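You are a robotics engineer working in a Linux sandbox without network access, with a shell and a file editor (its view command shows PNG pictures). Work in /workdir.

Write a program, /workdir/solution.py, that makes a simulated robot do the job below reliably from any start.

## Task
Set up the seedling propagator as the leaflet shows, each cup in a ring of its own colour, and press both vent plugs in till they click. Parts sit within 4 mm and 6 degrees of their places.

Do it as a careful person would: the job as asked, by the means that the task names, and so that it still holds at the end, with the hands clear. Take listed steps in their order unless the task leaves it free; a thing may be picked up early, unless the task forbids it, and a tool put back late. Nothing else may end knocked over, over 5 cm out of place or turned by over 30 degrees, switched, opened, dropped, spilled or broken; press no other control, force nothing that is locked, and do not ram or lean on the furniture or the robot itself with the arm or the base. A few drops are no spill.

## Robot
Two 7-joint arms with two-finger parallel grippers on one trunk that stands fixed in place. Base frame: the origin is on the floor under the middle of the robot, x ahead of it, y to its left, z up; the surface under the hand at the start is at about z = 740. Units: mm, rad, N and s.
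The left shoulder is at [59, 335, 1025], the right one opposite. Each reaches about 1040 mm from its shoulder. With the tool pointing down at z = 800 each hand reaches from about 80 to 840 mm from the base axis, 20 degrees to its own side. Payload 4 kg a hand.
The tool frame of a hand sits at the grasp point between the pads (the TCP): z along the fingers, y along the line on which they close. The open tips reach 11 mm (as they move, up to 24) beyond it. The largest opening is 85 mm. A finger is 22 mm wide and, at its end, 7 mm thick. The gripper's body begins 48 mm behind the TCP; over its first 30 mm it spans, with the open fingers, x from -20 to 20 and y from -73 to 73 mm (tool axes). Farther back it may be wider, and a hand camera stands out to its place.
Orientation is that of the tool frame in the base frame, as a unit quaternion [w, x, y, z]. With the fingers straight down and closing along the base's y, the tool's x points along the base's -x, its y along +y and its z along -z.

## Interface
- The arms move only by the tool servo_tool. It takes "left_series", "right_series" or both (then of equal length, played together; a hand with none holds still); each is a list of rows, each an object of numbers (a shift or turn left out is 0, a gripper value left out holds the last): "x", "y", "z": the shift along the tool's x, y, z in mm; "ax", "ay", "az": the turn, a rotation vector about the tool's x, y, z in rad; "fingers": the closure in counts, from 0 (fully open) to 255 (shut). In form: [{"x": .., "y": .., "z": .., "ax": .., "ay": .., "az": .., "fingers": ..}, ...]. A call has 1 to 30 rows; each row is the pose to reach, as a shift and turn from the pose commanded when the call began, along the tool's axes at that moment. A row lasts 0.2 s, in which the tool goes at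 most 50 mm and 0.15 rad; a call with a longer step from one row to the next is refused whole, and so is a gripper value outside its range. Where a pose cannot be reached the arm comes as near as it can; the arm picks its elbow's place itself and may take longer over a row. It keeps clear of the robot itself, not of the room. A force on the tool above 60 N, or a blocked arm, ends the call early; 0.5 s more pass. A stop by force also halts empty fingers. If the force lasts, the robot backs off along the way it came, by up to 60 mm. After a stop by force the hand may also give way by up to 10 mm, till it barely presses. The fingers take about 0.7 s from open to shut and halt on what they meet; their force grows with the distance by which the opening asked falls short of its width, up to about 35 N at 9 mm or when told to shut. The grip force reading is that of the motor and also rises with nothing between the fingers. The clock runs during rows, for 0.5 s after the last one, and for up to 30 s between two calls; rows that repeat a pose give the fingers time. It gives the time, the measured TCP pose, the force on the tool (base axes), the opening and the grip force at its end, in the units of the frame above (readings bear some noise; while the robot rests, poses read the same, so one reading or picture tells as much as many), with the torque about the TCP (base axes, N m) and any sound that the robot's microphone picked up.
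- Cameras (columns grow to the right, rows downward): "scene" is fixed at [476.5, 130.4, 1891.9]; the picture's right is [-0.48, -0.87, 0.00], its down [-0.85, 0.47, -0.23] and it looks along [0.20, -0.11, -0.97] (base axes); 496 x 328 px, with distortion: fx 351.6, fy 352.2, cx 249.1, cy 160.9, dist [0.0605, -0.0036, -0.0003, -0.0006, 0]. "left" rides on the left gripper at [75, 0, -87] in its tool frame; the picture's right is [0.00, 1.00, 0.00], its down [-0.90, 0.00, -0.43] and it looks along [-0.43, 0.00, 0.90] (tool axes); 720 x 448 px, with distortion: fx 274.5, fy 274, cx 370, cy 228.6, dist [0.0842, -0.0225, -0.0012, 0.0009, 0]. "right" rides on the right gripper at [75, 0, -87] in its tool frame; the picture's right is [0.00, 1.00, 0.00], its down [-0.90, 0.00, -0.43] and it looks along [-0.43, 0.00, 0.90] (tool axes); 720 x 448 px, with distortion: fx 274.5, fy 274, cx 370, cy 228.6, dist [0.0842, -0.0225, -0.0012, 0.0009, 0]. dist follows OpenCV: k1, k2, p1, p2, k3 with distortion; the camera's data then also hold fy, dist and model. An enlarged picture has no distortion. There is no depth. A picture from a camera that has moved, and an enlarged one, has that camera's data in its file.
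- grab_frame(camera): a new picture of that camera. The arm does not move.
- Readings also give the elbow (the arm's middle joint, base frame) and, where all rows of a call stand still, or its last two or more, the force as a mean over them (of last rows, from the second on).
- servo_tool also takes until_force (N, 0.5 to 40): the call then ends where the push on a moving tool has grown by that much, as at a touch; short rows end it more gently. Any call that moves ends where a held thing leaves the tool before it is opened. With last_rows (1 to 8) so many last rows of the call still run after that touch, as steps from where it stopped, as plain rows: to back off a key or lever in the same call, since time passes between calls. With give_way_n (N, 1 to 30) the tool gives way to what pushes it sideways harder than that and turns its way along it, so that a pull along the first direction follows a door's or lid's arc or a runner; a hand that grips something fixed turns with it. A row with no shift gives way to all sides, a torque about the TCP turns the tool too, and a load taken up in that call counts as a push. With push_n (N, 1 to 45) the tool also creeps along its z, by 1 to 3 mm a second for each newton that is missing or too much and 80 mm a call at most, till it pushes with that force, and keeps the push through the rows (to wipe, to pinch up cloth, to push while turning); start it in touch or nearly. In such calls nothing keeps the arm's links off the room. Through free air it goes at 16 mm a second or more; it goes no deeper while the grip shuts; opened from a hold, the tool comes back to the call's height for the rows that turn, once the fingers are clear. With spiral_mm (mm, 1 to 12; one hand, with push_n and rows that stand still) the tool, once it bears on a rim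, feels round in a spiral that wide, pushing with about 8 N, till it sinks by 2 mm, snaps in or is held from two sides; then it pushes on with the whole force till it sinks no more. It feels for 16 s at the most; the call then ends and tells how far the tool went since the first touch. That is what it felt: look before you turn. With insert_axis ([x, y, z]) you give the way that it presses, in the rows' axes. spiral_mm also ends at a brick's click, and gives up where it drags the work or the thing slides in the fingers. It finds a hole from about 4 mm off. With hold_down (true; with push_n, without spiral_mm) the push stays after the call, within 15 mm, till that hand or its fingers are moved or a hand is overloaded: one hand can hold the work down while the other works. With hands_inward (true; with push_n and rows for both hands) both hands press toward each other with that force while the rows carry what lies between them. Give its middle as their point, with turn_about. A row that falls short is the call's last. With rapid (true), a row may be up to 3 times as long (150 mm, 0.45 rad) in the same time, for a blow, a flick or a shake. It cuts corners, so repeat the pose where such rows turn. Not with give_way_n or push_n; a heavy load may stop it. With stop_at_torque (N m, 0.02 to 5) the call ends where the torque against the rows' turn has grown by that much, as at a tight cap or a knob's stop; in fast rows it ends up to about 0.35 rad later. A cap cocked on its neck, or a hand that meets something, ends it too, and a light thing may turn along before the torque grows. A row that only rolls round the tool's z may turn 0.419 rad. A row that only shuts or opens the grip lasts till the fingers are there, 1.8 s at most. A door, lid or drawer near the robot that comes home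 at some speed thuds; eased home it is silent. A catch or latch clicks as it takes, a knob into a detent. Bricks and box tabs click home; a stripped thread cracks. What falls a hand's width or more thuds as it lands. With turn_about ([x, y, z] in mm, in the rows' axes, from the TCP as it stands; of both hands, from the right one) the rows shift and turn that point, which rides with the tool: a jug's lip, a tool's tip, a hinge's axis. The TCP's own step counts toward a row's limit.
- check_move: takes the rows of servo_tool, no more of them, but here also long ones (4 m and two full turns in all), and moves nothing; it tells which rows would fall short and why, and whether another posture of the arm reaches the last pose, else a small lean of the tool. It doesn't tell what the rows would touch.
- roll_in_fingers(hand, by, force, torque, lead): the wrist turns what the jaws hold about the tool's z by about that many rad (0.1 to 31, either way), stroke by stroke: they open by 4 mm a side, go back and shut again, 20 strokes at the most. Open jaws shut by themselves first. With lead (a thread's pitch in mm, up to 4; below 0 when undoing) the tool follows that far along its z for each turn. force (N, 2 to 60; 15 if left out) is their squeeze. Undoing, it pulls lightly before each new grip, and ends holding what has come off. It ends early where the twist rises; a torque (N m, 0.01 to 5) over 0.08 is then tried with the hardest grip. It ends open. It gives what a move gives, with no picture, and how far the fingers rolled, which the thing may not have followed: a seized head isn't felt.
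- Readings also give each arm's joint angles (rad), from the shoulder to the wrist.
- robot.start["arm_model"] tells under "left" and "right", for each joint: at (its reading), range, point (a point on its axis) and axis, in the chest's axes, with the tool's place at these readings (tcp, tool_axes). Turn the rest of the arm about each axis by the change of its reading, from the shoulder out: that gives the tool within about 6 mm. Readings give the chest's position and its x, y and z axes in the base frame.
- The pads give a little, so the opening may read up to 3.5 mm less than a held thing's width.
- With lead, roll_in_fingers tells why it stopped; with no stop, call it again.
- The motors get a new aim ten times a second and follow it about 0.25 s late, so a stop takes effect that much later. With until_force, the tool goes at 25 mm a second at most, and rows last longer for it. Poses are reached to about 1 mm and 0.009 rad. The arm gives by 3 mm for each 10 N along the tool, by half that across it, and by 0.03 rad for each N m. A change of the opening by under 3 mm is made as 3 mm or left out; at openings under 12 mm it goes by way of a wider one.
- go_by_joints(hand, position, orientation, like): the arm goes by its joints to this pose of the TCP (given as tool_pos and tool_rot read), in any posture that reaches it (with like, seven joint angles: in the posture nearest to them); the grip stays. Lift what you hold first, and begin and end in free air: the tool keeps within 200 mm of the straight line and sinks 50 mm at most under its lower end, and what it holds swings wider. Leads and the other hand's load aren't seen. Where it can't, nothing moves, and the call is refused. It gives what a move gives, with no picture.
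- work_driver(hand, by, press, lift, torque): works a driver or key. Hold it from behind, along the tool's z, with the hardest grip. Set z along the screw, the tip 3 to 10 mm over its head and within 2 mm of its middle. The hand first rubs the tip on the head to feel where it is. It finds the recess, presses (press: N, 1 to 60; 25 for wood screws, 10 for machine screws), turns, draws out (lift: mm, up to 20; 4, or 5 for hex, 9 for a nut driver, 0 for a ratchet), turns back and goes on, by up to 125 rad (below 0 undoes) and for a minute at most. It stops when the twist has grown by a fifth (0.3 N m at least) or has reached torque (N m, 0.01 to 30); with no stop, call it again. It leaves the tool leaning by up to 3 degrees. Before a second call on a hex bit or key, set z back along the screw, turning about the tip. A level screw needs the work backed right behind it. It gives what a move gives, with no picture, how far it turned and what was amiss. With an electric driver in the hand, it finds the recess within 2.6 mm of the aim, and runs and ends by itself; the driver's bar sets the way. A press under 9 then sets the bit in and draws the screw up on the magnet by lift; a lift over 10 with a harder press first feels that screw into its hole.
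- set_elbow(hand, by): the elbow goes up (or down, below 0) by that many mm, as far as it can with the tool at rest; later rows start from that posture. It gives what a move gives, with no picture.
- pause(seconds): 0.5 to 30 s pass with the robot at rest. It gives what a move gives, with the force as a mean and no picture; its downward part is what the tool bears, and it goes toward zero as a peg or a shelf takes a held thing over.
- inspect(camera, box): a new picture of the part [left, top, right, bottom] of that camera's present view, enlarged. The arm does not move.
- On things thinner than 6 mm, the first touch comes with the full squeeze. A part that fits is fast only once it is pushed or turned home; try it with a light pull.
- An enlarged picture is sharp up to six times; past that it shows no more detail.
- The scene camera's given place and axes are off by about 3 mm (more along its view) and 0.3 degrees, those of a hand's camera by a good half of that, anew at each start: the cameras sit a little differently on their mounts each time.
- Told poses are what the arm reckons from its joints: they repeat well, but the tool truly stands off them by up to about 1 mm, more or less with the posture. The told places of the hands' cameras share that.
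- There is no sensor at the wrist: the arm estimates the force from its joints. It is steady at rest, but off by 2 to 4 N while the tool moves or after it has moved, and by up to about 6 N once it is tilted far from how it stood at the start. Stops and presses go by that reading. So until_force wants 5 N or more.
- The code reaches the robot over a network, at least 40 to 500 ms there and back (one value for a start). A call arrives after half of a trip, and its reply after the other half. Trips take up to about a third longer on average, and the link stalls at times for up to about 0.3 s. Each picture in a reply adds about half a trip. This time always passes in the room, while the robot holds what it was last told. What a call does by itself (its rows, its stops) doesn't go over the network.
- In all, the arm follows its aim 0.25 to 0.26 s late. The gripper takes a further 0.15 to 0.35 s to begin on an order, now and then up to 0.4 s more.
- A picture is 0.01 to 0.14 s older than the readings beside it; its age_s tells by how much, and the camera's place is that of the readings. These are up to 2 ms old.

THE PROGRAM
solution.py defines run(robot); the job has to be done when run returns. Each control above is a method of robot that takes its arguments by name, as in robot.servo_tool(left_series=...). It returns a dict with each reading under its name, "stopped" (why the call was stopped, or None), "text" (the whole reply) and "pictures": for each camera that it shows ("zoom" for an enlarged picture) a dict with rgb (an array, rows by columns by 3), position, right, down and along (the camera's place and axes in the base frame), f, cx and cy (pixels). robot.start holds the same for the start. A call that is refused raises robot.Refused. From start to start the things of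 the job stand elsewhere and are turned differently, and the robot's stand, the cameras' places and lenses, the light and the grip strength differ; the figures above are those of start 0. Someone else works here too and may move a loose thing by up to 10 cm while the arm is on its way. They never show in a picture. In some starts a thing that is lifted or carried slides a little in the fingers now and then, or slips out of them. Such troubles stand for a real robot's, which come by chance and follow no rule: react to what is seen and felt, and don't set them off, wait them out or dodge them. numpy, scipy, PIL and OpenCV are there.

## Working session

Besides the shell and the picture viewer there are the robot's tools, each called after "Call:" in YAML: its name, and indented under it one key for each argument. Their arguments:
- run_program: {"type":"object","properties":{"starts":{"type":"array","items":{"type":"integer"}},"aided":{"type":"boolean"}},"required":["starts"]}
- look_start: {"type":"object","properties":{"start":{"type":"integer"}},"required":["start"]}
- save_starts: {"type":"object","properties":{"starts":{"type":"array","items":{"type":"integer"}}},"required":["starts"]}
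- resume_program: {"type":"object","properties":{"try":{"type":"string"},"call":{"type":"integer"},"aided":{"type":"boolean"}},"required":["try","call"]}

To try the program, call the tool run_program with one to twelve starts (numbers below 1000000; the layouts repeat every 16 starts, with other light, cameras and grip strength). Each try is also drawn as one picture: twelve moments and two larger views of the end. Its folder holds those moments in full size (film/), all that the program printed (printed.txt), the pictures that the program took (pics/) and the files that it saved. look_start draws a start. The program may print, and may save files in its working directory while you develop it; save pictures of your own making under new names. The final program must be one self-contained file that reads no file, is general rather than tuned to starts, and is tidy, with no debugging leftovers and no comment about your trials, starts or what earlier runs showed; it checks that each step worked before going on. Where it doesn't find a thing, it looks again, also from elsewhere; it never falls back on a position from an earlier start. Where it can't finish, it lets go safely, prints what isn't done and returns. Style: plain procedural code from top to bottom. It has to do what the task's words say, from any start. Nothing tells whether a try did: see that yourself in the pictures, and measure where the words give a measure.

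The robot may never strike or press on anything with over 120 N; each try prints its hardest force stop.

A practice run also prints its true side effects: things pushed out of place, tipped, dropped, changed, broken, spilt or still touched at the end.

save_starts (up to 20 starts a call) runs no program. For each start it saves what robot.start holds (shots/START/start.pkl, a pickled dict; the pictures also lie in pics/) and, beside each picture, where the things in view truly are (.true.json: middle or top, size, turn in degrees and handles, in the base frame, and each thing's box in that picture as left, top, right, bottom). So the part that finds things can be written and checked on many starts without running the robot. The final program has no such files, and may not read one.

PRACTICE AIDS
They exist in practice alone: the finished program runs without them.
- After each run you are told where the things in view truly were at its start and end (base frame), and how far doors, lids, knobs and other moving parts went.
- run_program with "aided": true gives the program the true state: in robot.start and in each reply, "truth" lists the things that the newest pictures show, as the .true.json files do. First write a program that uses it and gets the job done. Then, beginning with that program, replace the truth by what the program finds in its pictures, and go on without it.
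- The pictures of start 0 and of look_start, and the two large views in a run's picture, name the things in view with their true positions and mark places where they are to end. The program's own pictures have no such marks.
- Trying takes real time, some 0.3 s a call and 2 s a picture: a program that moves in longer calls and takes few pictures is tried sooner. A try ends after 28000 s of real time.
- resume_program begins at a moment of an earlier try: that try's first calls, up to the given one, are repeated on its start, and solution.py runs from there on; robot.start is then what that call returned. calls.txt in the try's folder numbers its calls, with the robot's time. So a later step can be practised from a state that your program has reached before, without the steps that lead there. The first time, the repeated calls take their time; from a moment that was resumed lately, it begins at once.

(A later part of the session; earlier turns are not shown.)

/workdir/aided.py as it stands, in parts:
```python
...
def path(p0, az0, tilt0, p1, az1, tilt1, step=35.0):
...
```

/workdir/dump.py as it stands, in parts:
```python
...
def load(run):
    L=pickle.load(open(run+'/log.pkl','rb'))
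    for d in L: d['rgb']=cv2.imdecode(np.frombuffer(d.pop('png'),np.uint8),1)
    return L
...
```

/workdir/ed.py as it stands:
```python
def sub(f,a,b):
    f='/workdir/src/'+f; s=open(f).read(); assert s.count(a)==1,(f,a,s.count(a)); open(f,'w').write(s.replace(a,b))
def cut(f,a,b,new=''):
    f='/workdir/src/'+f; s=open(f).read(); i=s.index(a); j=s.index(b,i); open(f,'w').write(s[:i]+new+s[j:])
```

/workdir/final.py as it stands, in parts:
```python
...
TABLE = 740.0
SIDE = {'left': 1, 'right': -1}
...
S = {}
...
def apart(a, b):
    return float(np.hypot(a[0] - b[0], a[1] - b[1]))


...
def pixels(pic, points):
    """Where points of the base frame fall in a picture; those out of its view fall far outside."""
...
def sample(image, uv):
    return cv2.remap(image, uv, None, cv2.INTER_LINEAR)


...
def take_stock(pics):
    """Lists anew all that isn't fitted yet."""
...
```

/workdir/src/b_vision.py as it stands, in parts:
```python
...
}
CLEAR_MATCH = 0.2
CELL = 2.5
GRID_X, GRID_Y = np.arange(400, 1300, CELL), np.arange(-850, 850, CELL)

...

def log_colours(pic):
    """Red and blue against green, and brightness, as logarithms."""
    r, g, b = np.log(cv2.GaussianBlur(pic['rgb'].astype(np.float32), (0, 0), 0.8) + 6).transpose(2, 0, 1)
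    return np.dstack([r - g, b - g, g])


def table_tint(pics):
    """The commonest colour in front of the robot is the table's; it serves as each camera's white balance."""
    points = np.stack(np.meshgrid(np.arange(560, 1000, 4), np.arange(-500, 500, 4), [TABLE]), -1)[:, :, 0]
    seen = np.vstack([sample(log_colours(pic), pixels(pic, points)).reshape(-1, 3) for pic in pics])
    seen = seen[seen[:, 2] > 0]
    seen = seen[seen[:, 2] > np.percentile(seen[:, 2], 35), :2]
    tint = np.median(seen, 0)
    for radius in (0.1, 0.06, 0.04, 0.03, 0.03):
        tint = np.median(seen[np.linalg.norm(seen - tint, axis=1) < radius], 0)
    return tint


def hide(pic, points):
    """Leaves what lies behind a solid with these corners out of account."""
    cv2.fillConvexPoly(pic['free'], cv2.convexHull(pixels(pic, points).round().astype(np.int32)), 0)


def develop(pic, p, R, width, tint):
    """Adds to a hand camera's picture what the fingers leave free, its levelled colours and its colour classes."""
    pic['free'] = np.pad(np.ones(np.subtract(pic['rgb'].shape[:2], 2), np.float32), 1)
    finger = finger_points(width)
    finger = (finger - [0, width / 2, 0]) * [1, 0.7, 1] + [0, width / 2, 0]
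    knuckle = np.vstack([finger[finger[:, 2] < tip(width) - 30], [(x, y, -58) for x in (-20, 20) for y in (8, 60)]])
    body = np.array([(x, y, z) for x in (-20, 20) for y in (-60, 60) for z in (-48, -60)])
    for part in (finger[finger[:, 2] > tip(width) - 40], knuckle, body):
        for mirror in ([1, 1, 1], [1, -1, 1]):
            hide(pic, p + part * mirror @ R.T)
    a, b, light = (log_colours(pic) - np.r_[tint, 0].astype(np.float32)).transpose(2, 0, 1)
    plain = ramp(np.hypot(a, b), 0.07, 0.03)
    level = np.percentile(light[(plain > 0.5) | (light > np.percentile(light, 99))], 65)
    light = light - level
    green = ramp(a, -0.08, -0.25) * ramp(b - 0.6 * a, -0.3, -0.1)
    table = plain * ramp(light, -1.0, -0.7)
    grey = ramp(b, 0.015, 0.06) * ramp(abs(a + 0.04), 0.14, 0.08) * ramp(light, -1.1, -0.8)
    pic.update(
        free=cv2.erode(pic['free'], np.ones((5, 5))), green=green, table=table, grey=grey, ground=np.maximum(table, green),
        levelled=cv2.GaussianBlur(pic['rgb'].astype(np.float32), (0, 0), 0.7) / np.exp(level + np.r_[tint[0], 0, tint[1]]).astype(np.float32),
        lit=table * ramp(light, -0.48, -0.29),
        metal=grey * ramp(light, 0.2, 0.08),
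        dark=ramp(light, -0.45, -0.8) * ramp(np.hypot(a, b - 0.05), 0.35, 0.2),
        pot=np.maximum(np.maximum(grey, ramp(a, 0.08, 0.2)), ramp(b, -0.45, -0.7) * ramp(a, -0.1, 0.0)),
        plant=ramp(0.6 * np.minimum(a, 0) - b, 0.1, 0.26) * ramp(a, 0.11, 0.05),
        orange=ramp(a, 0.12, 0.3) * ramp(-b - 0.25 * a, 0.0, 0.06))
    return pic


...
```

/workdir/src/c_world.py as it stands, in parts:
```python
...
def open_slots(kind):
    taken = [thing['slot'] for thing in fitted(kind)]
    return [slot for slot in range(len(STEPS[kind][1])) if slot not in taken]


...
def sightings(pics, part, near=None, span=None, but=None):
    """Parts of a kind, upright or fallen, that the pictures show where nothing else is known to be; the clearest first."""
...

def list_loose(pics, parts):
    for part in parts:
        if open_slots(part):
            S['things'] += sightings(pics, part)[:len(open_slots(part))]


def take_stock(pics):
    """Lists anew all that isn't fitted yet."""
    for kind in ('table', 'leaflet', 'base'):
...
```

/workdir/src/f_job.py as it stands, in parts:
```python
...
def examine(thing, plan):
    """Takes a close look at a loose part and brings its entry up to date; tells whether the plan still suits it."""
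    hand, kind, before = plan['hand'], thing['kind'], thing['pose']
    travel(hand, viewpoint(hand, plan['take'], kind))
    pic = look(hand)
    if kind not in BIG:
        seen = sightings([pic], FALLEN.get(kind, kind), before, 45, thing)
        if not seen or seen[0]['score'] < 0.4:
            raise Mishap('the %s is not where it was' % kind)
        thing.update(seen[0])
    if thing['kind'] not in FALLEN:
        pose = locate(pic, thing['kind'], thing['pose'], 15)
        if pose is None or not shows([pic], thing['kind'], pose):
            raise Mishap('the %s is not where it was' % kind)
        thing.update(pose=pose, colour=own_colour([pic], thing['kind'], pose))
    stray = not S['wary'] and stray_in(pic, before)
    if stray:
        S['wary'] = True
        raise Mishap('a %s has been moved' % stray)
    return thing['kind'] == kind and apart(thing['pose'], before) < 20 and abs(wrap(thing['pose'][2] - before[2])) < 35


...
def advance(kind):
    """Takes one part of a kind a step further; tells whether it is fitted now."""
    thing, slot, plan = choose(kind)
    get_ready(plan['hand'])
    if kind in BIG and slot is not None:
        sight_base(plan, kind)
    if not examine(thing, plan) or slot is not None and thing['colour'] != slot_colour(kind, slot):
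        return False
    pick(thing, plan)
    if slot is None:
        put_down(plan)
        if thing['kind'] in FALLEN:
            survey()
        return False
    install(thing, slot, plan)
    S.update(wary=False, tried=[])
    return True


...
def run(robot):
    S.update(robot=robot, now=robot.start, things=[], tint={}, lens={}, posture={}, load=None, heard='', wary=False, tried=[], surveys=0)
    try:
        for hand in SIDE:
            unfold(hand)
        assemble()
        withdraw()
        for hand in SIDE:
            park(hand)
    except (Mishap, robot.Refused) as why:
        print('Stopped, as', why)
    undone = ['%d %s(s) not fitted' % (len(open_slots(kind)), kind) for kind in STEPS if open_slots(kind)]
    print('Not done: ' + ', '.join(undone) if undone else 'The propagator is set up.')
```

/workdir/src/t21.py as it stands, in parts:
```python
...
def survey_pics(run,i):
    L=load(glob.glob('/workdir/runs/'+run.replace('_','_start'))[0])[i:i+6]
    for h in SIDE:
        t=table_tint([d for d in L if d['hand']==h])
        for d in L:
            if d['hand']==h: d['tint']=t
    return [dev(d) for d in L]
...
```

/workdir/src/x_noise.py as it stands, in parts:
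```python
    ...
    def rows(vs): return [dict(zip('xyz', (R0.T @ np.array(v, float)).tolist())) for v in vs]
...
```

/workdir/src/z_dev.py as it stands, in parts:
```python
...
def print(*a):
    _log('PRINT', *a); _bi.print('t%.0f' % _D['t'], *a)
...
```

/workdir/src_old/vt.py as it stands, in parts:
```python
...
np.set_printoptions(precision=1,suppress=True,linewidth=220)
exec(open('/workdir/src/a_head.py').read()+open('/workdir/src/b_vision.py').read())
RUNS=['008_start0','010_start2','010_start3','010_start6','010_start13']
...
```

```bash
cd /workdir; grep -h STOCK runs/026_start127/log.txt | cut -c1-900 | head -3; grep -n "PLAN\|PRINT\|pic " runs/026_start127/log.txt | head -20 | cut -c1-200; cat src/m.py; for s in 128 131 137 140 130 133 134; do grep -h STOCK runs/026_start$s/log.txt | head -1 | tr ';' '\n' | grep -i "leg" | tr '\n' ';' | cut -c1-400; echo; done
```

```text
STOCK table [840. -35. -90.   0.] 0.00; leaflet [980.    7.5 -92.    0. ] 0.00; base [775. -45. -90.   0.] 0.00; deck [ 827.5 -325.   -87.     0. ] 0.69; dome [817.5 305.  -90.    0. ] 0.81; fallen leg [780. 520. 270.   0.] 0.55; fallen leg [565. 410.  90.   0.] 0.52; fallen leg [847.5 535.    0.    0. ] 0.51; fallen leg [842.5 490.  240.    0. ] 0.49; white cup [ 625.  -492.5    0.     0. ] 0.96; yellow cup [ 670. -410.    0.    0.] 0.82; red cup [ 600. -150.    0.    0.] 0.77; white cup [ 657.5 -247.5    0.     0. ] 0.76; red cup [ 530. -345.    0.    0.] 0.75; yellow cup [610. -40.   0.   0.] 0.62; plug [ 597.5 -215.     0.     0. ] 0.86; plug [540.  252.5   0.    0. ] 0.70
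STOCK table [840. -35. -90.   0.] 0.00; leaflet [980.    7.5 -92.    0. ] 0.00; base [772.5 -45.  -90.    0. ] 0.00; deck [ 830. -325.  -87.    0.] 0.80; dome [817.5 305.  -90.    0. ] 0.89; fallen leg [825. 535.   0.   0.] 0.64; fallen leg [825.  492.5 105.    0. ] 0.55; fallen leg [742.5 450.   15.    0. ] 0.52; leg [797.5 485.    0.    0. ] 0.50; white cup [ 627.5 -492.5    0.     0. ] 0.92; red cup [ 532.5 -345.     0.     0. ] 0.86; yellow cup [ 670. -410.    0.    0.] 0.84; white cup [ 655. -245.    0.    0.] 0.80; red cup [ 597.5 -152.5    0.     0. ] 0.75; yellow cup [612.5 -40.    0.    0. ] 0.74; plug [ 597.5 -215.     0.     0. ] 0.93; plug [540. 255.   0.   0.] 0.79
STOCK table [837.5 -35.  -90.    0. ] 0.00; leaflet [980.    7.5 -92.    0. ] 0.00; base [772.5 -45.  -90.    0. ] 0.00; deck [ 830. -325.  -87.    0.] 0.80; dome [817.5 305.  -90.    0. ] 0.98; fallen leg [787.5 537.5 165.    0. ] 0.55; fallen leg [815.  497.5  90.    0. ] 0.50; fallen leg [ 492.5 -470.    90.     0. ] 0.45; white cup [ 627.5 -492.5    0.     0. ] 0.92; white cup [ 655. -245.    0.    0.] 0.82; yellow cup [ 670. -410.    0.    0.] 0.81; red cup [ 532.5 -345.     0.     0. ] 0.79; red cup [ 600. -150.    0.    0.] 0.77; yellow cup [612.5 -40.    0.    0. ] 0.67; plug [ 597.5 -215.     0.     0. ] 0.94; plug [540. 255.   0.   0.] 0.45
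8:  #8 pic 0 survey
10:  #10 pic 1 survey
12:  #12 pic 2 survey
15:  #15 pic 3 survey
17:  #17 pic 4 survey
19:  #19 pic 5 survey
69:PLAN none fallen leg [780. 520. 270.   0.] 1.6s
70:PLAN fallen leg [565. 410.  90.   0.] -> [660. 355.   0.   0.] effort 2.2 left [ 90. -30.] [ 1.7 67. ] 15 0.2s
74:  #23 pic 6 examine/examine/look
75:PRINT Looking again, as the fallen leg is not where it was
79:  #27 pic 7 survey
81:  #29 pic 8 survey
83:  #31 pic 9 survey
86:  #34 pic 10 survey
89:  #37 pic 11 survey
92:  #40 pic 12 survey
94:PLAN fallen leg [825. 535.   0.   0.] -> [630. 445.  80.   0.] effort 62.5 left [ 0. 25.] [80. 25.] 15 4.2s
97:  #43 pic 13 examine/examine/look
98:PRINT Looking again, as the fallen leg is not where it was
102:  #47 pic 14 survey
import sys; sys.path.insert(0,'/workdir')
from dump import *; import glob
ims=[];lab=[]
for a in sys.argv[1:]:
    r,ii=a.split(':'); L=load(glob.glob('/workdir/runs/'+r.replace('_','_start'))[0])
    for i in ii.split(','): ims.append(L[int(i)]['rgb']); lab.append('%s %s %s'%(r,i,L[int(i)]['tag']))
n=len(ims); cols=2 if n<=6 else 3 if n<=12 else 4
montage(ims,lab,cols,'/workdir/pics/m0.png',{2:1,3:0.7,4:0.5}[cols])
 leg [572.5 425.    0.    0. ] 0.89; leg [532.5  -5.    0.    0. ] 0.88; leg [562.5 300.    0.    0. ] 0.87; leg [555.  202.5   0.    0. ] 0.82;

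 leg [647.5 342.5   0.    0. ] 0.89; leg [602.5 365.    0.    0. ] 0.88; leg [632.5 155.    0.    0. ] 0.84; leg [500.  172.5   0.    0. ] 0.73;

 leg [582.5 102.5   0.    0. ] 0.87; leg [680. 305.   0.   0.] 0.83; leg [632.5 220.    0.    0. ] 0.82; leg [670.  177.5   0.    0. ] 0.81;

 leg [547.5 242.5   0.    0. ] 0.88; leg [600.  127.5   0.    0. ] 0.85; leg [625. 310.   0.   0.] 0.85; leg [ 530. -295.    0.    0.] 0.82;

 leg [595.  462.5   0.    0. ] 0.87; leg [625.  282.5   0.    0. ] 0.85; leg [595.  117.5   0.    0. ] 0.85; leg [642.5 162.5   0.    0. ] 0.83;

 leg [602.5 315.    0.    0. ] 0.90; leg [570.   32.5   0.    0. ] 0.89; leg [625. 240.   0.   0.] 0.83; leg [685. 445.   0.   0.] 0.82;

 leg [715.  262.5   0.    0. ] 0.88; leg [685. 100.   0.   0.] 0.87; leg [540.  212.5   0.    0. ] 0.85; leg [732.5  85.    0.    0. ] 0.84;
```

```bash
cd /workdir; python3 src/m.py 026_127:0,1,2,3,4,5; cat dump.py | head -60
```

```text
import pickle,sys,cv2,numpy as np
def load(run):
    L=pickle.load(open(run+'/log.pkl','rb'))
    for d in L: d['rgb']=cv2.imdecode(np.frombuffer(d.pop('png'),np.uint8),1)
    return L
def montage(ims,labels,cols,out,scale=1.0):
    ims=[cv2.resize(i,None,fx=scale,fy=scale,interpolation=cv2.INTER_AREA) if scale!=1 else i for i in ims]
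    H=max(i.shape[0] for i in ims); W=max(i.shape[1] for i in ims)
    rows=(len(ims)+cols-1)//cols
    m=np.zeros((rows*H,cols*W,3),np.uint8)
    for k,i in enumerate(ims):
        r,c=divmod(k,cols); m[r*H:r*H+i.shape[0],c*W:c*W+i.shape[1]]=i[...,::-1]
        cv2.putText(m,labels[k],(c*W+3,r*H+14),0,0.5,(255,0,255),1)
    cv2.imwrite(out,m)
if __name__=='__main__':
    import glob
    L=load(glob.glob('runs/'+sys.argv[1]+'*')[0])
    if len(sys.argv)==2: print([(i,d['tag']) for i,d in enumerate(L)])
    else:
        idx=[]
        for a in sys.argv[2:]:
            if ':' in a: x,y=a.split(':'); idx+=list(range(len(L)))[int(x or 0):int(y) if y else None]
            else: idx.append(int(a))
        n=len(idx); cols=2 if n<=4 else 3 if n<=12 else 4
        montage([L[i]['rgb'] for i in idx],['%d %s'%(i,L[i]['tag']) for i in idx],cols,'pics/m0.png',{2:1,3:0.7,4:0.5}[cols])
```

View /workdir/pics/m0.png

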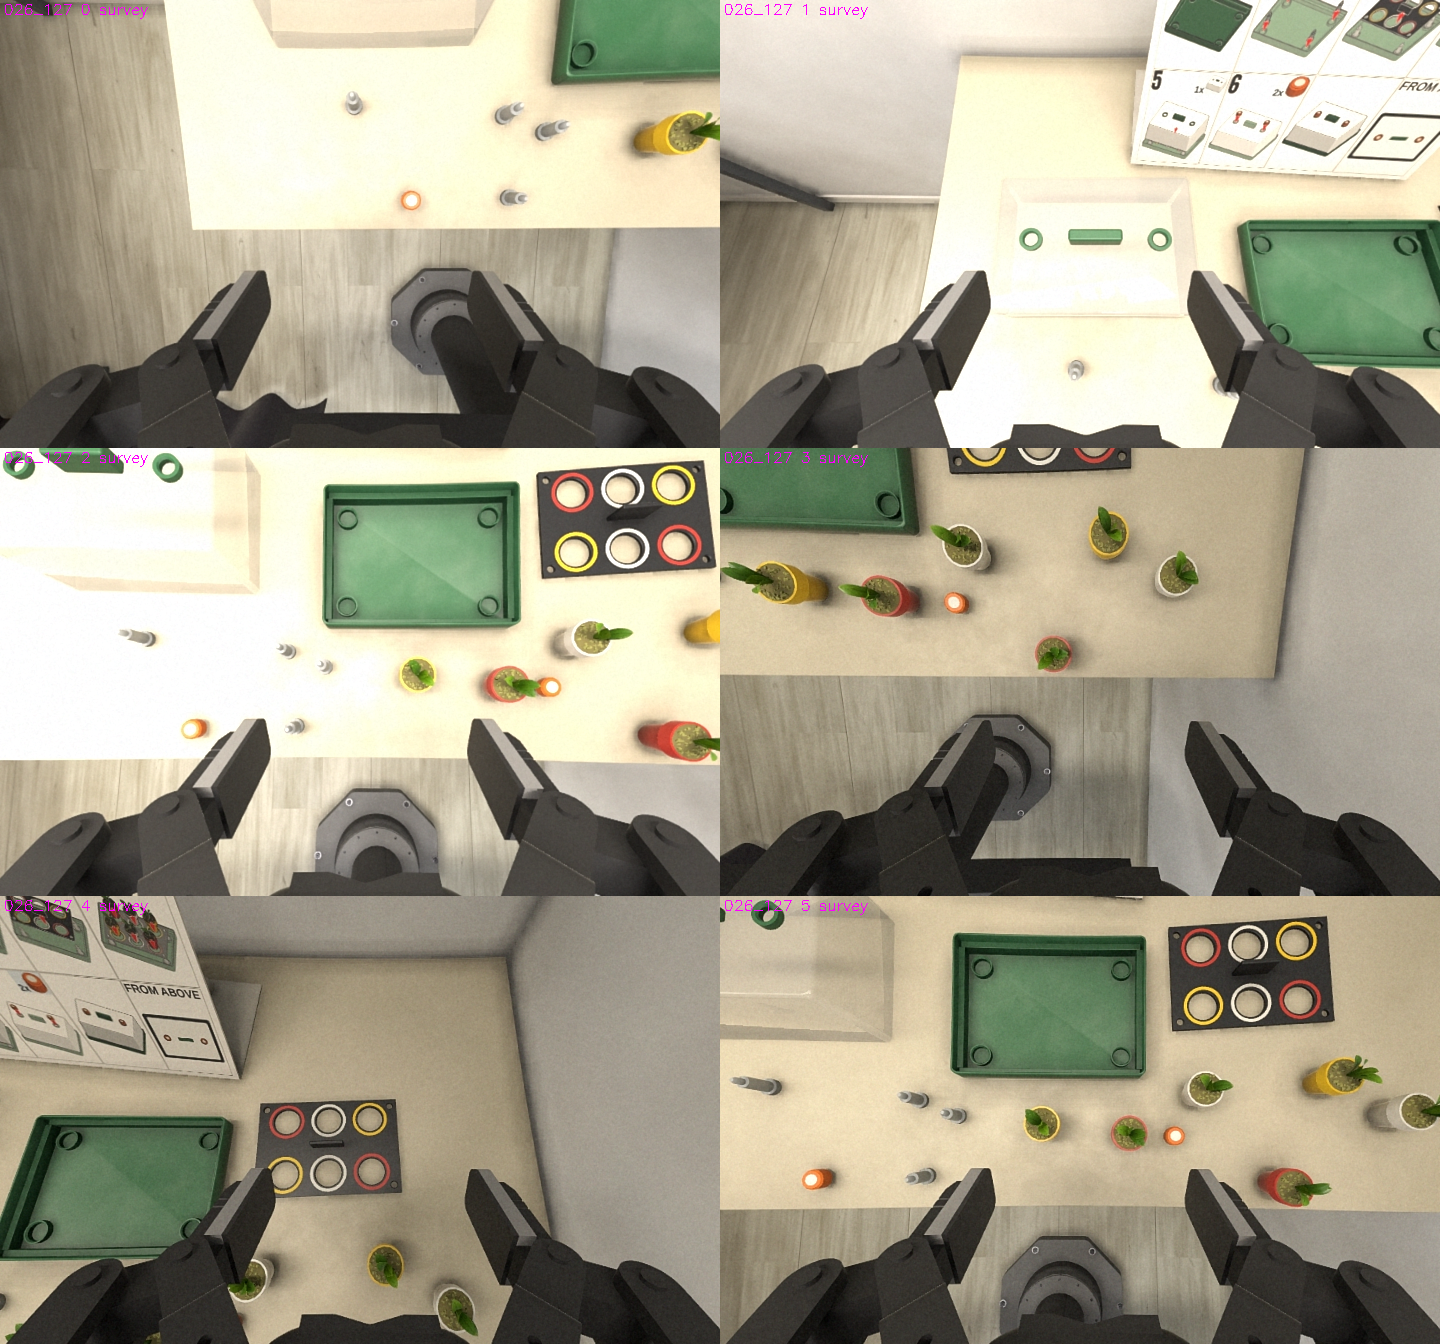

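```bash
cd /workdir; cat > src/t30.py <<'EOF'
import sys,glob,pickle,cv2,numpy as np
sys.path.insert(0,'/workdir')
from final import *
seen=set(); rows=[]
for f in sorted(glob.glob('/workdir/runs/0[12]*/log.pkl'),reverse=True):
    s=int(f.split('start')[1].split('/')[0])
    if s in seen: continue
    L=pickle.load(open(f,'rb'))
    if not any('survey' in d['tag'] for d in L): continue
    seen.add(s)
    for h in SIDE:
        ds=[d for d in L if 'survey' in d['tag'] and d.get('hand')==h][:3]
        if not ds: continue
        vals=[]
        for d in ds:
            rgb=cv2.imdecode(np.frombuffer(d['png'],np.uint8),1).astype(np.float32)
            pts=np.stack(np.meshgrid(np.arange(520,1000,4),np.arange(-500,500,4),[TABLE]),-1)[:,:,0]
            v=sample(rgb,pixels(d,pts)).reshape(-1,3); vals.append(v[v[:,1]>0])
        v=np.vstack(vals); v=v[v[:,1]>np.percentile(v[:,1],45)]
        rows.append((float((v.max(1)>250).mean()),s,h,np.median(v,0).round(),np.percentile(v,90,axis=0).round()))
rows.sort(key=lambda r:(-r[0],-r[3][1]))
print(len(rows))
for r in rows[:14]+rows[-5:]: print('%.2f'%r[0],*r[1:])
EOF
OMP_NUM_THREADS=1 timeout 500 python3 src/t30.py; ls shots | wc -l; ls shots | tr '\n' ' '
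```

```text
146
1.00 127 left [255. 254. 234.] [255. 255. 255.]
0.43 57 left [244. 220. 190.] [255. 255. 233.]
0.42 133 left [246. 225. 196.] [255. 243. 212.]
0.26 45 left [238. 219. 179.] [255. 239. 196.]
0.23 117 left [231. 213. 178.] [255. 240. 200.]
0.17 93 right [226. 207. 171.] [254. 237. 198.]
0.13 79 right [220. 196. 171.] [253. 227. 199.]
0.13 46 right [217. 200. 182.] [254. 234. 212.]
0.11 96 right [218. 198. 163.] [251. 229. 189.]
0.09 21 left [224. 196. 164.] [249. 217. 183.]
0.09 137 right [216. 199. 167.] [247. 231. 196.]
0.07 137 left [216. 203. 175.] [248. 236. 203.]
0.04 133 right [215. 193. 170.] [247. 223. 197.]
0.04 73 right [216. 198. 171.] [242. 224. 195.]
0.00 34 right [149. 136. 117.] [165. 151. 129.]
0.00 76 right [146. 134. 115.] [163. 148. 127.]
0.00 17 right [136. 134. 125.] [157. 154. 144.]
0.00 47 right [148. 133. 112.] [170. 153. 129.]
0.00 39 right [146. 129. 108.] [169. 149. 125.]
16
0 1 10 11 12 13 14 15 2 3 4 5 6 7 8 9 
```

```bash
cd /workdir; cat > src/t31.py <<'EOF'
import sys,glob,pickle,cv2,numpy as np
sys.path.insert(0,'/workdir')
from final import *
from dump import load
np.set_printoptions(precision=3,suppress=True,linewidth=200)
for run,idx in (('026_start127',[0,1,2]),('026_start133',[0,1,2]),('026_start127',[3,4,5])):
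    L=load('/workdir/runs/'+run); vals=[]
    for i in idx:
        d=L[i]; rgb=cv2.GaussianBlur(d['rgb'].astype(np.float32),(0,0),1.5)
        pts=np.stack(np.meshgrid(np.arange(500,1100,2),np.arange(-600,540,2),[TABLE]),-1)[:,:,0]
        v=sample(rgb,pixels(d,pts)).reshape(-1,3); vals.append(v[v[:,1]>0])
    v=np.vstack(vals); v=v[(v[:,0]>=v[:,1]-2)&(v[:,1]>=v[:,2]-2)&(v[:,2]>0.7*v[:,0])]
    print(run,L[idx[0]]['tint'])
    for b in range(120,256,10):
        w=v[(v[:,2]>=b)&(v[:,2]<b+10)]
        if len(w)>20: m=np.median(w,0); print(b,len(w),m.round(1),np.log(m+6)[[0,2]]-np.log(m[1]+6))
L=load('/workdir/runs/026_start127')
print(L[2]['rgb'][200:204,100:110].transpose(2,0,1))
EOF
OMP_NUM_THREADS=1 timeout 500 python3 src/t31.py; cat src/t24.py; cat src/t9.py
```

```text
026_start127 None
120 788 [152.6 143.7 124.9] [ 0.058 -0.135]
130 1079 [162.3 155.7 135.3] [ 0.04  -0.135]
140 1194 [176.9 168.5 145. ] [ 0.047 -0.144]
150 1498 [192.  181.1 155.3] [ 0.057 -0.149]
160 2670 [210.4 195.5 166. ] [ 0.071 -0.158]
170 4113 [222.6 206.1 175.6] [ 0.075 -0.155]
180 6749 [233.9 217.  185.5] [ 0.073 -0.152]
190 10329 [251.  232.1 196.1] [ 0.076 -0.164]
200 19271 [254.  241.8 205.7] [ 0.048 -0.158]
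210 30487 [254.2 253.2 215.5] [ 0.004 -0.157]
220 28008 [254.3 254.2 224.4] [ 0.    -0.121]
230 32840 [254.3 254.2 235.1] [ 0.    -0.077]
240 17145 [254.2 254.2 244.4] [ 0.    -0.039]
250 34627 [254.3 254.3 254.1] [-0.    -0.001]
026_start133 None
120 2730 [156.3 144.5 125.4] [ 0.075 -0.136]
130 4714 [170.8 156.6 135.9] [ 0.084 -0.136]
140 7031 [183.7 167.6 144.9] [ 0.089 -0.14 ]
150 8994 [196.8 179.5 155.7] [ 0.089 -0.137]
160 14575 [209.8 191.  165.5] [ 0.091 -0.139]
170 27740 [221.3 201.6 175.9] [ 0.091 -0.132]
180 32338 [231.9 211.3 185. ] [ 0.09  -0.129]
190 33442 [246.  224.4 195. ] [ 0.089 -0.136]
200 37506 [254.  235.5 204.6] [ 0.074 -0.137]
210 20912 [254.1 244.1 213.4] [ 0.039 -0.131]
220 796 [254.3 250.8 221. ] [ 0.013 -0.124]
230 81 [252.4 246.9 235.3] [ 0.022 -0.047]
240 158 [254.2 252.9 246.5] [ 0.005 -0.025]
250 68 [254.4 254.5 251.6] [-0.    -0.011]
026_start127 None
120 18345 [165.5 152.1 125. ] [ 0.081 -0.188]
130 25404 [178.5 164.  135.6] [ 0.082 -0.183]
140 35101 [190.9 175.4 144.9] [ 0.082 -0.184]
150 29035 [202.  185.5 155.1] [ 0.083 -0.173]
160 31817 [214.4 196.9 164.7] [ 0.083 -0.173]
170 10407 [225.3 207.7 173.2] [ 0.079 -0.176]
180 10589 [238.5 220.7 183.4] [ 0.076 -0.18 ]
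190 29 [251.4 226.8 193.2] [ 0.1   -0.156]
[[[254 252 255 254 255 255 255 255 253 255]
  [255 252 255 254 255 255 255 253 253 255]
  [255 255 255 254 255 255 255 255 255 255]
  [255 255 255 254 255 255 255 255 255 255]]

 [[255 253 254 253 255 255 255 255 255 255]
  [254 251 254 253 255 255 255 254 254 255]
  [255 255 255 254 255 255 255 255 255 255]
  [255 255 255 255 255 255 255 255 255 255]]

 [[253 253 255 253 255 255 255 255 254 255]
  [255 251 254 254 255 255 254 255 255 255]
  [255 255 255 253 254 255 254 255 255 255]
  [255 255 254 254 255 255 255 255 255 255]]]
# take_stock on saved surveys, against truth
exec(open('/workdir/src/t21.py').read().split("if __name__")[0])
from multiprocessing import Pool
NAME={'leg':'deck leg','cup':'seedling cup','plug':'vent plug','deck':'cup deck','dome':'clear dome'}
def work(a):
    pics=survey_pics(*a); out=[]; S['things']=[]; t0=time.process_time()
    take_stock(pics); dt=time.process_time()-t0
    S['things']=things('table','leaflet','base'); tb=the('table')['pose']
    for part in BIG+ROUND:
        T={}
        for t in truths(pics,NAME[part]): T[t['name'],tuple(int(v/12) for v in t['centre'])]=t
        T=[t for t in T.values() if t['centre'][2]>740]; seen=sightings(pics,part); used=[]
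        for s in seen:
            c=[t for t in T if apart(t['centre'],s['pose'])<28]
            if c and not any(c[0] is u for u in used):
                used+=c; ok=(c[0]['tilt']>5)==(s['kind'] in FALLEN)
                out.append((part,'true' if ok else 'form',s['score'],a,s['kind'],s['pose'],s['pose'][0]-(tb[0]-350))); S['things'].append(s)
            else: out.append((part,'false',s['score'],a,s['kind'],s['pose'],s['pose'][0]-(tb[0]-350)))
        for t in T:
            if not any(t is u for u in used): out.append((part,'missed',0,a,t['tilt'],t['centre'],0))
    return out,dt
if __name__=='__main__':
    A=[('020_51',25),('020_51',31),('020_52',26),('020_53',26),('020_55',24),('020_57',23),('020_58',25),('020_58',31),('016_42',16),('022_79',20),('022_67',22)]+[('022_%d'%s,0) for s in (63,64,65,66,67,68,73,75,76,79)]+[('016_%d'%s,0) for s in range(40,51)]+[('015_%d'%s,0) for s in range(32,38)]
    res=Pool(2).map(work,A); R=sum([r[0] for r in res],[]); print('cpu',np.mean([r[1] for r in res]))
    for key in sorted({r[:2] for r in R}):
        X=sorted([r for r in R if r[:2]==key],key=lambda r:r[2]*(1 if key[1]=='true' else -1)); print(key,len(X),'edge min %.0f'%min(r[6] for r in X))
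        for r in X[:3 if key[1]=='true' else 8]: print('    %.2f'%r[2],*r[3:6],'%.0f'%r[6])
exec(open('/workdir/src/vt.py').read())
import pickle,copy
from multiprocessing import Pool
W=pickle.load(open('/workdir/worlds.pkl','rb'))
def whole(k):
    S.update(things=copy.deepcopy(W[k]),rings=['white','red','yellow','white','yellow','red'],tried=[]); out=[]; t0=time.process_time()
    for _ in range(20):
        kind=next((kind for kind in STEPS if open_slots(kind)),None)
        if kind is None: break
        try: th,slot,p=choose(kind)
        except Mishap as e: out.append(kind+' FAIL'); break
        txt='%s%d:%.0f'%(p['hand'][0],p['take'][4],p['effort']); S['tried']=[]
        if kind in BIG: txt=kind+' '+txt
        if slot is None: txt+='%s->%s'%(th['pose'][:3].astype(int).tolist(),p['goal'][:3].astype(int).tolist())
        th.update(pose=p['goal'],slot=slot); out.append(txt)
    return '%d %s %.0fs'%(k,' '.join(out),time.process_time()-t0)
def fallen(seed):
    rng=np.random.default_rng(seed); k=seed%16; part=('leg','cup')[seed//16%2]; kind='fallen '+part
    S.update(things=copy.deepcopy(W[k]),rings=['white','red','yellow','white','yellow','red'],tried=[])
    done=[('leg',i) for i in range(rng.integers(4) if part=='leg' else 4)]+([('deck',0)]+[('cup',i) for i in range(rng.integers(6))] if part=='cup' else [])
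    for kd,slot in done:
        th=[t for t in things(kd) if t['slot'] is None and t['colour']==slot_colour(kd,slot)][0]; th.update(slot=slot,pose=slot_pose(kd,slot))
    th=[t for t in things(part) if t['slot'] is None][0]; base=the('base')['pose']
    for _ in range(200):
        xy=th['pose'][:2]+(base[:2]-th['pose'][:2])*rng.uniform(0,1)+rng.normal(0,70,2); pose=np.r_[xy,rng.uniform(0,360),0]
        if part=='leg' and within(base,pose,130,95): pose[3]=4
        pts=place(pose,underside(kind),1)
        if on_table(pts) and gaps(pts,blocks(th)).min()>0: break
    th.update(kind=kind,pose=pose,colour=None); out=['%s %s'%(part,pose.astype(int).tolist())]; t0=time.process_time(); ok=False
    for _ in range(3):
        p=plan_for(th,None)
        if p is None: out.append('NONE'); break
        out.append('%s %s>%s e%.0f'%(p['hand'][0],p['take'][3:].astype(int).tolist(),p['put'][3:].astype(int).tolist(),p['effort']))
        if 'lean' in p['grip']: ok=True; break
        th['pose']=p['goal']
    return '%d %s %s %.0fs'%(seed,'OK ' if ok else 'BAD',' | '.join(out),time.process_time()-t0)
if __name__=='__main__':
    f,n={'whole':(whole,16),'fallen':(fallen,48)}[sys.argv[1]]
    for l in Pool(2).imap(f,range(n)): print(l,flush=True)
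```

```bash
cd /workdir; cp -r src src_bak_026; cat > /tmp/e1.py <<'EOF'
import sys; sys.path.insert(0,'/workdir/src'); sys.path.insert(0,'/workdir')
from ed import *
sub('b_vision.py','''def log_colours(pic):
    """Red and blue against green, and brightness, as logarithms."""
    r, g, b = np.log(cv2.GaussianBlur(pic['rgb'].astype(np.float32), (0, 0), 0.8) + 6).transpose(2, 0, 1)
''','''def log_colours(rgb):
    """Red and blue against green, and brightness, as logarithms."""
    r, g, b = np.log(cv2.GaussianBlur(rgb.astype(np.float32), (0, 0), 0.8) + 6).transpose(2, 0, 1)
''')
cut('b_vision.py','def table_tint(pics):','    tint = np.median(seen, 0)','''def table_tint(pics):
    """The commonest pale colour in front of the robot is the table's; it serves as each camera's white balance."""
    points = np.stack(np.meshgrid(np.arange(560, 1000, 4), np.arange(-500, 500, 4), [TABLE]), -1)[:, :, 0]
    seen = np.vstack([sample(log_colours(pic['rgb']), pixels(pic, points)).reshape(-1, 3) for pic in pics])
    seen = seen[(seen[:, 2] > 0) & (seen[:, 0] + seen[:, 2] < np.log(BURNT + 6)) & (seen[:, 0] > -0.15)]
    seen = seen[seen[:, 2] > np.percentile(seen[:, 2], 35), :2]
''')
sub('b_vision.py','''def hide(pic, points):''','''def restored(rgb, tint):
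    """Where green or red is burnt out, takes it to be at least as strong against the next channel as in the table."""
    r, g, b = rgb.astype(np.float32).transpose(2, 0, 1)
    g = np.where(g > BURNT, np.maximum(g, b * np.exp(-tint[1])), g)
    r = np.where(r > BURNT, np.maximum(r, g * np.exp(tint[0])), r)
    return np.dstack([r, g, b]).astype(np.float32)


def hide(pic, points):''')
sub('b_vision.py','''    a, b, light = (log_colours(pic) - np.r_''','''    rgb = restored(pic['rgb'], tint)
    a, b, light = (log_colours(rgb) - np.r_''')
sub('b_vision.py','''levelled=cv2.GaussianBlur(pic['rgb'].astype(np.float32), (0, 0), 0.7)''','''levelled=cv2.GaussianBlur(rgb, (0, 0), 0.7)''')
sub('b_vision.py','''CLEAR_MATCH = 0.2
''','''CLEAR_MATCH = 0.2
BURNT = 245
''')
sub('c_world.py','''def list_loose(pics, parts):
    for part in parts:
        if open_slots(part):
            S['things'] += sightings(pics, part)[:len(open_slots(part))]
''','''def list_loose(pics, parts):
    """Lists as many parts as are still needed; sightings that a close look didn't bear out come last."""
    for part in parts:
        if open_slots(part):
            seen = sorted(sightings(pics, part), key=lambda thing: thing['score'] < 0.7 and any(
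                apart(thing['pose'], spot) < 35 for spot in S['empty']))
            S['things'] += seen[:len(open_slots(part))]
''')
sub('f_job.py','''        if not seen or seen[0]['score'] < 0.4:
            raise''','''        if not seen or seen[0]['score'] < 0.4:
            S['empty'].append(before)
            raise''')
sub('f_job.py','''wary=False, tried=[], surveys=0)''','''wary=False,
             tried=[], empty=[], surveys=0)''')
EOF
cat src/ed.py 2>/dev/null || cat ed.py; python3 /tmp/e1.py; ./build.sh dev; sed -n '/^def table_tint/,/^def hide/p' src/b_vision.py; cat src/t21.py | head -30; cat src/vt.py
```

```text
def sub(f,a,b):
    f='/workdir/src/'+f; s=open(f).read(); assert s.count(a)==1,(f,a,s.count(a)); open(f,'w').write(s.replace(a,b))
def cut(f,a,b,new=''):
    f='/workdir/src/'+f; s=open(f).read(); i=s.index(a); j=s.index(b,i); open(f,'w').write(s[:i]+new+s[j:])
1240 final.py
def table_tint(pics):
    """The commonest pale colour in front of the robot is the table's; it serves as each camera's white balance."""
    points = np.stack(np.meshgrid(np.arange(560, 1000, 4), np.arange(-500, 500, 4), [TABLE]), -1)[:, :, 0]
    seen = np.vstack([sample(log_colours(pic['rgb']), pixels(pic, points)).reshape(-1, 3) for pic in pics])
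    seen = seen[(seen[:, 2] > 0) & (seen[:, 0] + seen[:, 2] < np.log(BURNT + 6)) & (seen[:, 0] > -0.15)]
    seen = seen[seen[:, 2] > np.percentile(seen[:, 2], 35), :2]
    tint = np.median(seen, 0)
    for radius in (0.1, 0.06, 0.04, 0.03, 0.03):
        tint = np.median(seen[np.linalg.norm(seen - tint, axis=1) < radius], 0)
    return tint


def restored(rgb, tint):
    """Where green or red is burnt out, takes it to be at least as strong against the next channel as in the table."""
    r, g, b = rgb.astype(np.float32).transpose(2, 0, 1)
    g = np.where(g > BURNT, np.maximum(g, b * np.exp(-tint[1])), g)
    r = np.where(r > BURNT, np.maximum(r, g * np.exp(tint[0])), r)
    return np.dstack([r, g, b]).astype(np.float32)


def hide(pic, points):
exec(open('/workdir/src/vt.py').read())
def survey_pics(run,i):
    L=load(glob.glob('/workdir/runs/'+run.replace('_','_start'))[0])[i:i+6]
    for h in SIDE:
        t=table_tint([d for d in L if d['hand']==h])
        for d in L:
            if d['hand']==h: d['tint']=t
    return [dev(d) for d in L]
if __name__=='__main__':
    rows=[]
    for run,i in (('020_58',25),('020_52',26),('020_55',24),('020_51',25)):
        pics=survey_pics(run,i)
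        for p in pics:
            a,b,l=(log_colours(p)-np.r_[p['tint'],0].astype(np.float32)).transpose(2,0,1)
            p['warm']=ramp(a,0.08,0.2)
        xs,ys=np.arange(850,480,-1.25),np.arange(520,-560,-1.25)
        pv=lambda c,h: plan_view(pics,c,h,xs,ys)[0]
        rows.append(np.hstack([np.dstack([pv('grey',20),pv('plant',28),pv('warm',20)]),np.dstack([pv('metal',8)]*3)]))
    cv2.imwrite('pics/m0.png',(np.vstack(rows)*255).astype(np.uint8))
import sys; sys.path.insert(0,'/workdir')
import numpy as np, cv2, time, glob
from dump import load, montage
np.set_printoptions(precision=1,suppress=True,linewidth=220)
exec(''.join(open(f).read() for f in sorted(glob.glob('/workdir/src/[a-f]_*.py'))))
RUNS=['008_start0','010_start2','010_start3','010_start6','010_start13']
def prep(run):
    L=load('/workdir/runs/'+run)
    tint={h:table_tint([d for d in L if d['hand']==h and 'survey' in d['tag']][:3]) for h in SIDE}
    for d in L: d['tint']=tint[d['hand']]
    return L
def dev(d):
    return develop(dict(d),d['p'],d['R'],d['width'],d['tint'])
def tp(t): return np.array([t['centre'][0],t['centre'][1],t['yaw'],t['foot_top_z'][0]-TABLE])
def truths(ds,kind):
    out={}
    for d in ds:
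        for t in d['truth'] or []:
            if t['name'].endswith(kind): out[tuple(t['centre'])]=t
    return list(out.values())
```

Call:
save_starts:
  starts: [200,201,202,203,204,205,206,207,208,209,210,211,212,213,214,215,216,217,218,219]

```text
shots/200: start.pkl, pics/000_scene.true.json, pics/000_right.true.json, pics/000_left.true.json
shots/201: start.pkl, pics/000_scene.true.json, pics/000_right.true.json, pics/000_left.true.json
shots/202: start.pkl, pics/000_scene.true.json, pics/000_right.true.json, pics/000_left.true.json
shots/203: start.pkl, pics/000_scene.true.json, pics/000_right.true.json, pics/000_left.true.json
shots/204: start.pkl, pics/000_scene.true.json, pics/000_right.true.json, pics/000_left.true.json
shots/205: start.pkl, pics/000_scene.true.json, pics/000_right.true.json, pics/000_left.true.json
shots/206: start.pkl, pics/000_scene.true.json, pics/000_right.true.json, pics/000_left.true.json
shots/207: start.pkl, pics/000_scene.true.json, pics/000_right.true.json, pics/000_left.true.json
shots/208: start.pkl, pics/000_scene.true.json, pics/000_right.true.json, pics/000_left.true.json
shots/209: start.pkl, pics/000_scene.true.json, pics/000_right.true.json, pics/000_left.true.json
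shots/210: start.pkl, pics/000_scene.true.json, pics/000_right.true.json, pics/000_left.true.json
shots/211: start.pkl, pics/000_scene.true.json, pics/000_right.true.json, pics/000_left.true.json
shots/212: start.pkl, pics/000_scene.true.json, pics/000_right.true.json, pics/000_left.true.json
shots/213: start.pkl, pics/000_scene.true.json, pics/000_right.true.json, pics/000_left.true.json
shots/214: start.pkl, pics/000_scene.true.json, pics/000_right.true.json, pics/000_left.true.json
shots/215: start.pkl, pics/000_scene.true.json, pics/000_right.true.json, pics/000_left.true.json
shots/216: start.pkl, pics/000_scene.true.json, pics/000_right.true.json, pics/000_left.true.json
shots/217: start.pkl, pics/000_scene.true.json, pics/000_right.true.json, pics/000_left.true.json
shots/218: start.pkl, pics/000_scene.true.json, pics/000_right.true.json, pics/000_left.true.json
shots/219: start.pkl, pics/000_scene.true.json, pics/000_right.true.json, pics/000_left.true.json
```

Call:
save_starts:
  starts: [220,221,222,223,224,225,226,227,228,229,230,231,232,233,234,235,236,237,238,239]

```text
shots/220: start.pkl, pics/000_scene.true.json, pics/000_right.true.json, pics/000_left.true.json
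shots/221: start.pkl, pics/000_scene.true.json, pics/000_right.true.json, pics/000_left.true.json
shots/222: start.pkl, pics/000_scene.true.json, pics/000_right.true.json, pics/000_left.true.json
shots/223: start.pkl, pics/000_scene.true.json, pics/000_right.true.json, pics/000_left.true.json
shots/224: start.pkl, pics/000_scene.true.json, pics/000_right.true.json, pics/000_left.true.json
shots/225: start.pkl, pics/000_scene.true.json, pics/000_right.true.json, pics/000_left.true.json
shots/226: start.pkl, pics/000_scene.true.json, pics/000_right.true.json, pics/000_left.true.json
shots/227: start.pkl, pics/000_scene.true.json, pics/000_right.true.json, pics/000_left.true.json
shots/228: start.pkl, pics/000_scene.true.json, pics/000_right.true.json, pics/000_left.true.json
shots/229: start.pkl, pics/000_scene.true.json, pics/000_right.true.json, pics/000_left.true.json
shots/230: start.pkl, pics/000_scene.true.json, pics/000_right.true.json, pics/000_left.true.json
shots/231: start.pkl, pics/000_scene.true.json, pics/000_right.true.json, pics/000_left.true.json
shots/232: start.pkl, pics/000_scene.true.json, pics/000_right.true.json, pics/000_left.true.json
shots/233: start.pkl, pics/000_scene.true.json, pics/000_right.true.json, pics/000_left.true.json
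shots/234: start.pkl, pics/000_scene.true.json, pics/000_right.true.json, pics/000_left.true.json
shots/235: start.pkl, pics/000_scene.true.json, pics/000_right.true.json, pics/000_left.true.json
shots/236: start.pkl, pics/000_scene.true.json, pics/000_right.true.json, pics/000_left.true.json
shots/237: start.pkl, pics/000_scene.true.json, pics/000_right.true.json, pics/000_left.true.json
shots/238: start.pkl, pics/000_scene.true.json, pics/000_right.true.json, pics/000_left.true.json
shots/239: start.pkl, pics/000_scene.true.json, pics/000_right.true.json, pics/000_left.true.json
```

Call:
save_starts:
  starts: [240,241,242,243,244,245,246,247,248,249,250,251,252,253,254,255,256,257,258,259]

```text
shots/240: start.pkl, pics/000_scene.true.json, pics/000_right.true.json, pics/000_left.true.json
shots/241: start.pkl, pics/000_scene.true.json, pics/000_right.true.json, pics/000_left.true.json
shots/242: start.pkl, pics/000_scene.true.json, pics/000_right.true.json, pics/000_left.true.json
shots/243: start.pkl, pics/000_scene.true.json, pics/000_right.true.json, pics/000_left.true.json
shots/244: start.pkl, pics/000_scene.true.json, pics/000_right.true.json, pics/000_left.true.json
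shots/245: start.pkl, pics/000_scene.true.json, pics/000_right.true.json, pics/000_left.true.json
shots/246: start.pkl, pics/000_scene.true.json, pics/000_right.true.json, pics/000_left.true.json
shots/247: start.pkl, pics/000_scene.true.json, pics/000_right.true.json, pics/000_left.true.json
shots/248: start.pkl, pics/000_scene.true.json, pics/000_right.true.json, pics/000_left.true.json
shots/249: start.pkl, pics/000_scene.true.json, pics/000_right.true.json, pics/000_left.true.json
shots/250: start.pkl, pics/000_scene.true.json, pics/000_right.true.json, pics/000_left.true.json
shots/251: start.pkl, pics/000_scene.true.json, pics/000_right.true.json, pics/000_left.true.json
shots/252: start.pkl, pics/000_scene.true.json, pics/000_right.true.json, pics/000_left.true.json
shots/253: start.pkl, pics/000_scene.true.json, pics/000_right.true.json, pics/000_left.true.json
shots/254: start.pkl, pics/000_scene.true.json, pics/000_right.true.json, pics/000_left.true.json
shots/255: start.pkl, pics/000_scene.true.json, pics/000_right.true.json, pics/000_left.true.json
shots/256: start.pkl, pics/000_scene.true.json, pics/000_right.true.json, pics/000_left.true.json
shots/257: start.pkl, pics/000_scene.true.json, pics/000_right.true.json, pics/000_left.true.json
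shots/258: start.pkl, pics/000_scene.true.json, pics/000_right.true.json, pics/000_left.true.json
shots/259: start.pkl, pics/000_scene.true.json, pics/000_right.true.json, pics/000_left.true.json
```

Call:
save_starts:
  starts: [260,261,262,263,264,265,266,267,268,269,270,271,272,273,274,275,276,277,278,279]

```text
shots/260: start.pkl, pics/000_scene.true.json, pics/000_right.true.json, pics/000_left.true.json
shots/261: start.pkl, pics/000_scene.true.json, pics/000_right.true.json, pics/000_left.true.json
shots/262: start.pkl, pics/000_scene.true.json, pics/000_right.true.json, pics/000_left.true.json
shots/263: start.pkl, pics/000_scene.true.json, pics/000_right.true.json, pics/000_left.true.json
shots/264: start.pkl, pics/000_scene.true.json, pics/000_right.true.json, pics/000_left.true.json
shots/265: start.pkl, pics/000_scene.true.json, pics/000_right.true.json, pics/000_left.true.json
shots/266: start.pkl, pics/000_scene.true.json, pics/000_right.true.json, pics/000_left.true.json
shots/267: start.pkl, pics/000_scene.true.json, pics/000_right.true.json, pics/000_left.true.json
shots/268: start.pkl, pics/000_scene.true.json, pics/000_right.true.json, pics/000_left.true.json
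shots/269: start.pkl, pics/000_scene.true.json, pics/000_right.true.json, pics/000_left.true.json
shots/270: start.pkl, pics/000_scene.true.json, pics/000_right.true.json, pics/000_left.true.json
shots/271: start.pkl, pics/000_scene.true.json, pics/000_right.true.json, pics/000_left.true.json
shots/272: start.pkl, pics/000_scene.true.json, pics/000_right.true.json, pics/000_left.true.json
shots/273: start.pkl, pics/000_scene.true.json, pics/000_right.true.json, pics/000_left.true.json
shots/274: start.pkl, pics/000_scene.true.json, pics/000_right.true.json, pics/000_left.true.json
shots/275: start.pkl, pics/000_scene.true.json, pics/000_right.true.json, pics/000_left.true.json
shots/276: start.pkl, pics/000_scene.true.json, pics/000_right.true.json, pics/000_left.true.json
shots/277: start.pkl, pics/000_scene.true.json, pics/000_right.true.json, pics/000_left.true.json
shots/278: start.pkl, pics/000_scene.true.json, pics/000_right.true.json, pics/000_left.true.json
shots/279: start.pkl, pics/000_scene.true.json, pics/000_right.true.json, pics/000_left.true.json
```

Call:
save_starts:
  starts: [280,281,282,283,284,285,286,287,288,289,290,291,292,293,294,295,296,297,298,299]

```text
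shots/280: start.pkl, pics/000_scene.true.json, pics/000_right.true.json, pics/000_left.true.json
shots/281: start.pkl, pics/000_scene.true.json, pics/000_right.true.json, pics/000_left.true.json
shots/282: start.pkl, pics/000_scene.true.json, pics/000_right.true.json, pics/000_left.true.json
shots/283: start.pkl, pics/000_scene.true.json, pics/000_right.true.json, pics/000_left.true.json
shots/284: start.pkl, pics/000_scene.true.json, pics/000_right.true.json, pics/000_left.true.json
shots/285: start.pkl, pics/000_scene.true.json, pics/000_right.true.json, pics/000_left.true.json
shots/286: start.pkl, pics/000_scene.true.json, pics/000_right.true.json, pics/000_left.true.json
shots/287: start.pkl, pics/000_scene.true.json, pics/000_right.true.json, pics/000_left.true.json
shots/288: start.pkl, pics/000_scene.true.json, pics/000_right.true.json, pics/000_left.true.json
shots/289: start.pkl, pics/000_scene.true.json, pics/000_right.true.json, pics/000_left.true.json
shots/290: start.pkl, pics/000_scene.true.json, pics/000_right.true.json, pics/000_left.true.json
shots/291: start.pkl, pics/000_scene.true.json, pics/000_right.true.json, pics/000_left.true.json
shots/292: start.pkl, pics/000_scene.true.json, pics/000_right.true.json, pics/000_left.true.json
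shots/293: start.pkl, pics/000_scene.true.json, pics/000_right.true.json, pics/000_left.true.json
shots/294: start.pkl, pics/000_scene.true.json, pics/000_right.true.json, pics/000_left.true.json
shots/295: start.pkl, pics/000_scene.true.json, pics/000_right.true.json, pics/000_left.true.json
shots/296: start.pkl, pics/000_scene.true.json, pics/000_right.true.json, pics/000_left.true.json
shots/297: start.pkl, pics/000_scene.true.json, pics/000_right.true.json, pics/000_left.true.json
shots/298: start.pkl, pics/000_scene.true.json, pics/000_right.true.json, pics/000_left.true.json
shots/299: start.pkl, pics/000_scene.true.json, pics/000_right.true.json, pics/000_left.true.json
```

```bash
cd /workdir; cat > src/t32.py <<'EOF'
exec(open('/workdir/src/t21.py').read().split("if __name__")[0])
from multiprocessing import Pool
def work(a):
    pics=survey_pics(*a); S['things']=[]; S['empty']=[]; take_stock(pics)
    np.set_printoptions(precision=3); t=' '.join(str(p['tint']) for p in pics[::3]); np.set_printoptions(precision=0)
    return '%s %s\n  '%(a,t)+'; '.join('%s %s %s %.2f'%(t.get('colour') or '',t['kind'],t['pose'][:3],t.get('score',0)) for t in S['things'])
if __name__=='__main__':
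    A=[(a.split(':')[0],int(a.split(':')[1])) for a in sys.argv[1:]]
    for l in Pool(2).imap(work,A): print(l,flush=True)
EOF
OMP_NUM_THREADS=1 timeout 500 python3 src/t32.py 026_127:0 026_127:7 026_133:0 020_57:0
```

```text
multiprocessing.pool.RemoteTraceback: 
"""
Traceback (most recent call last):
  File "/workdir/src/t32.py", line 4, in work
    pics=survey_pics(*a); S['things']=[]; S['empty']=[]; take_stock(pics)
                                                         ~~~~~~~~~~^^^^^^
  File "<string>", line 513, in take_stock
Mishap: the leaflet was not found
"""

The above exception was the direct cause of the following exception:

Traceback (most recent call last):
  File "/workdir/src/t32.py", line 9, in <module>
    for l in Pool(2).imap(work,A): print(l,flush=True)
             ~~~~~~~~~~~~^^^^^^^^
Mishap: the leaflet was not found
```

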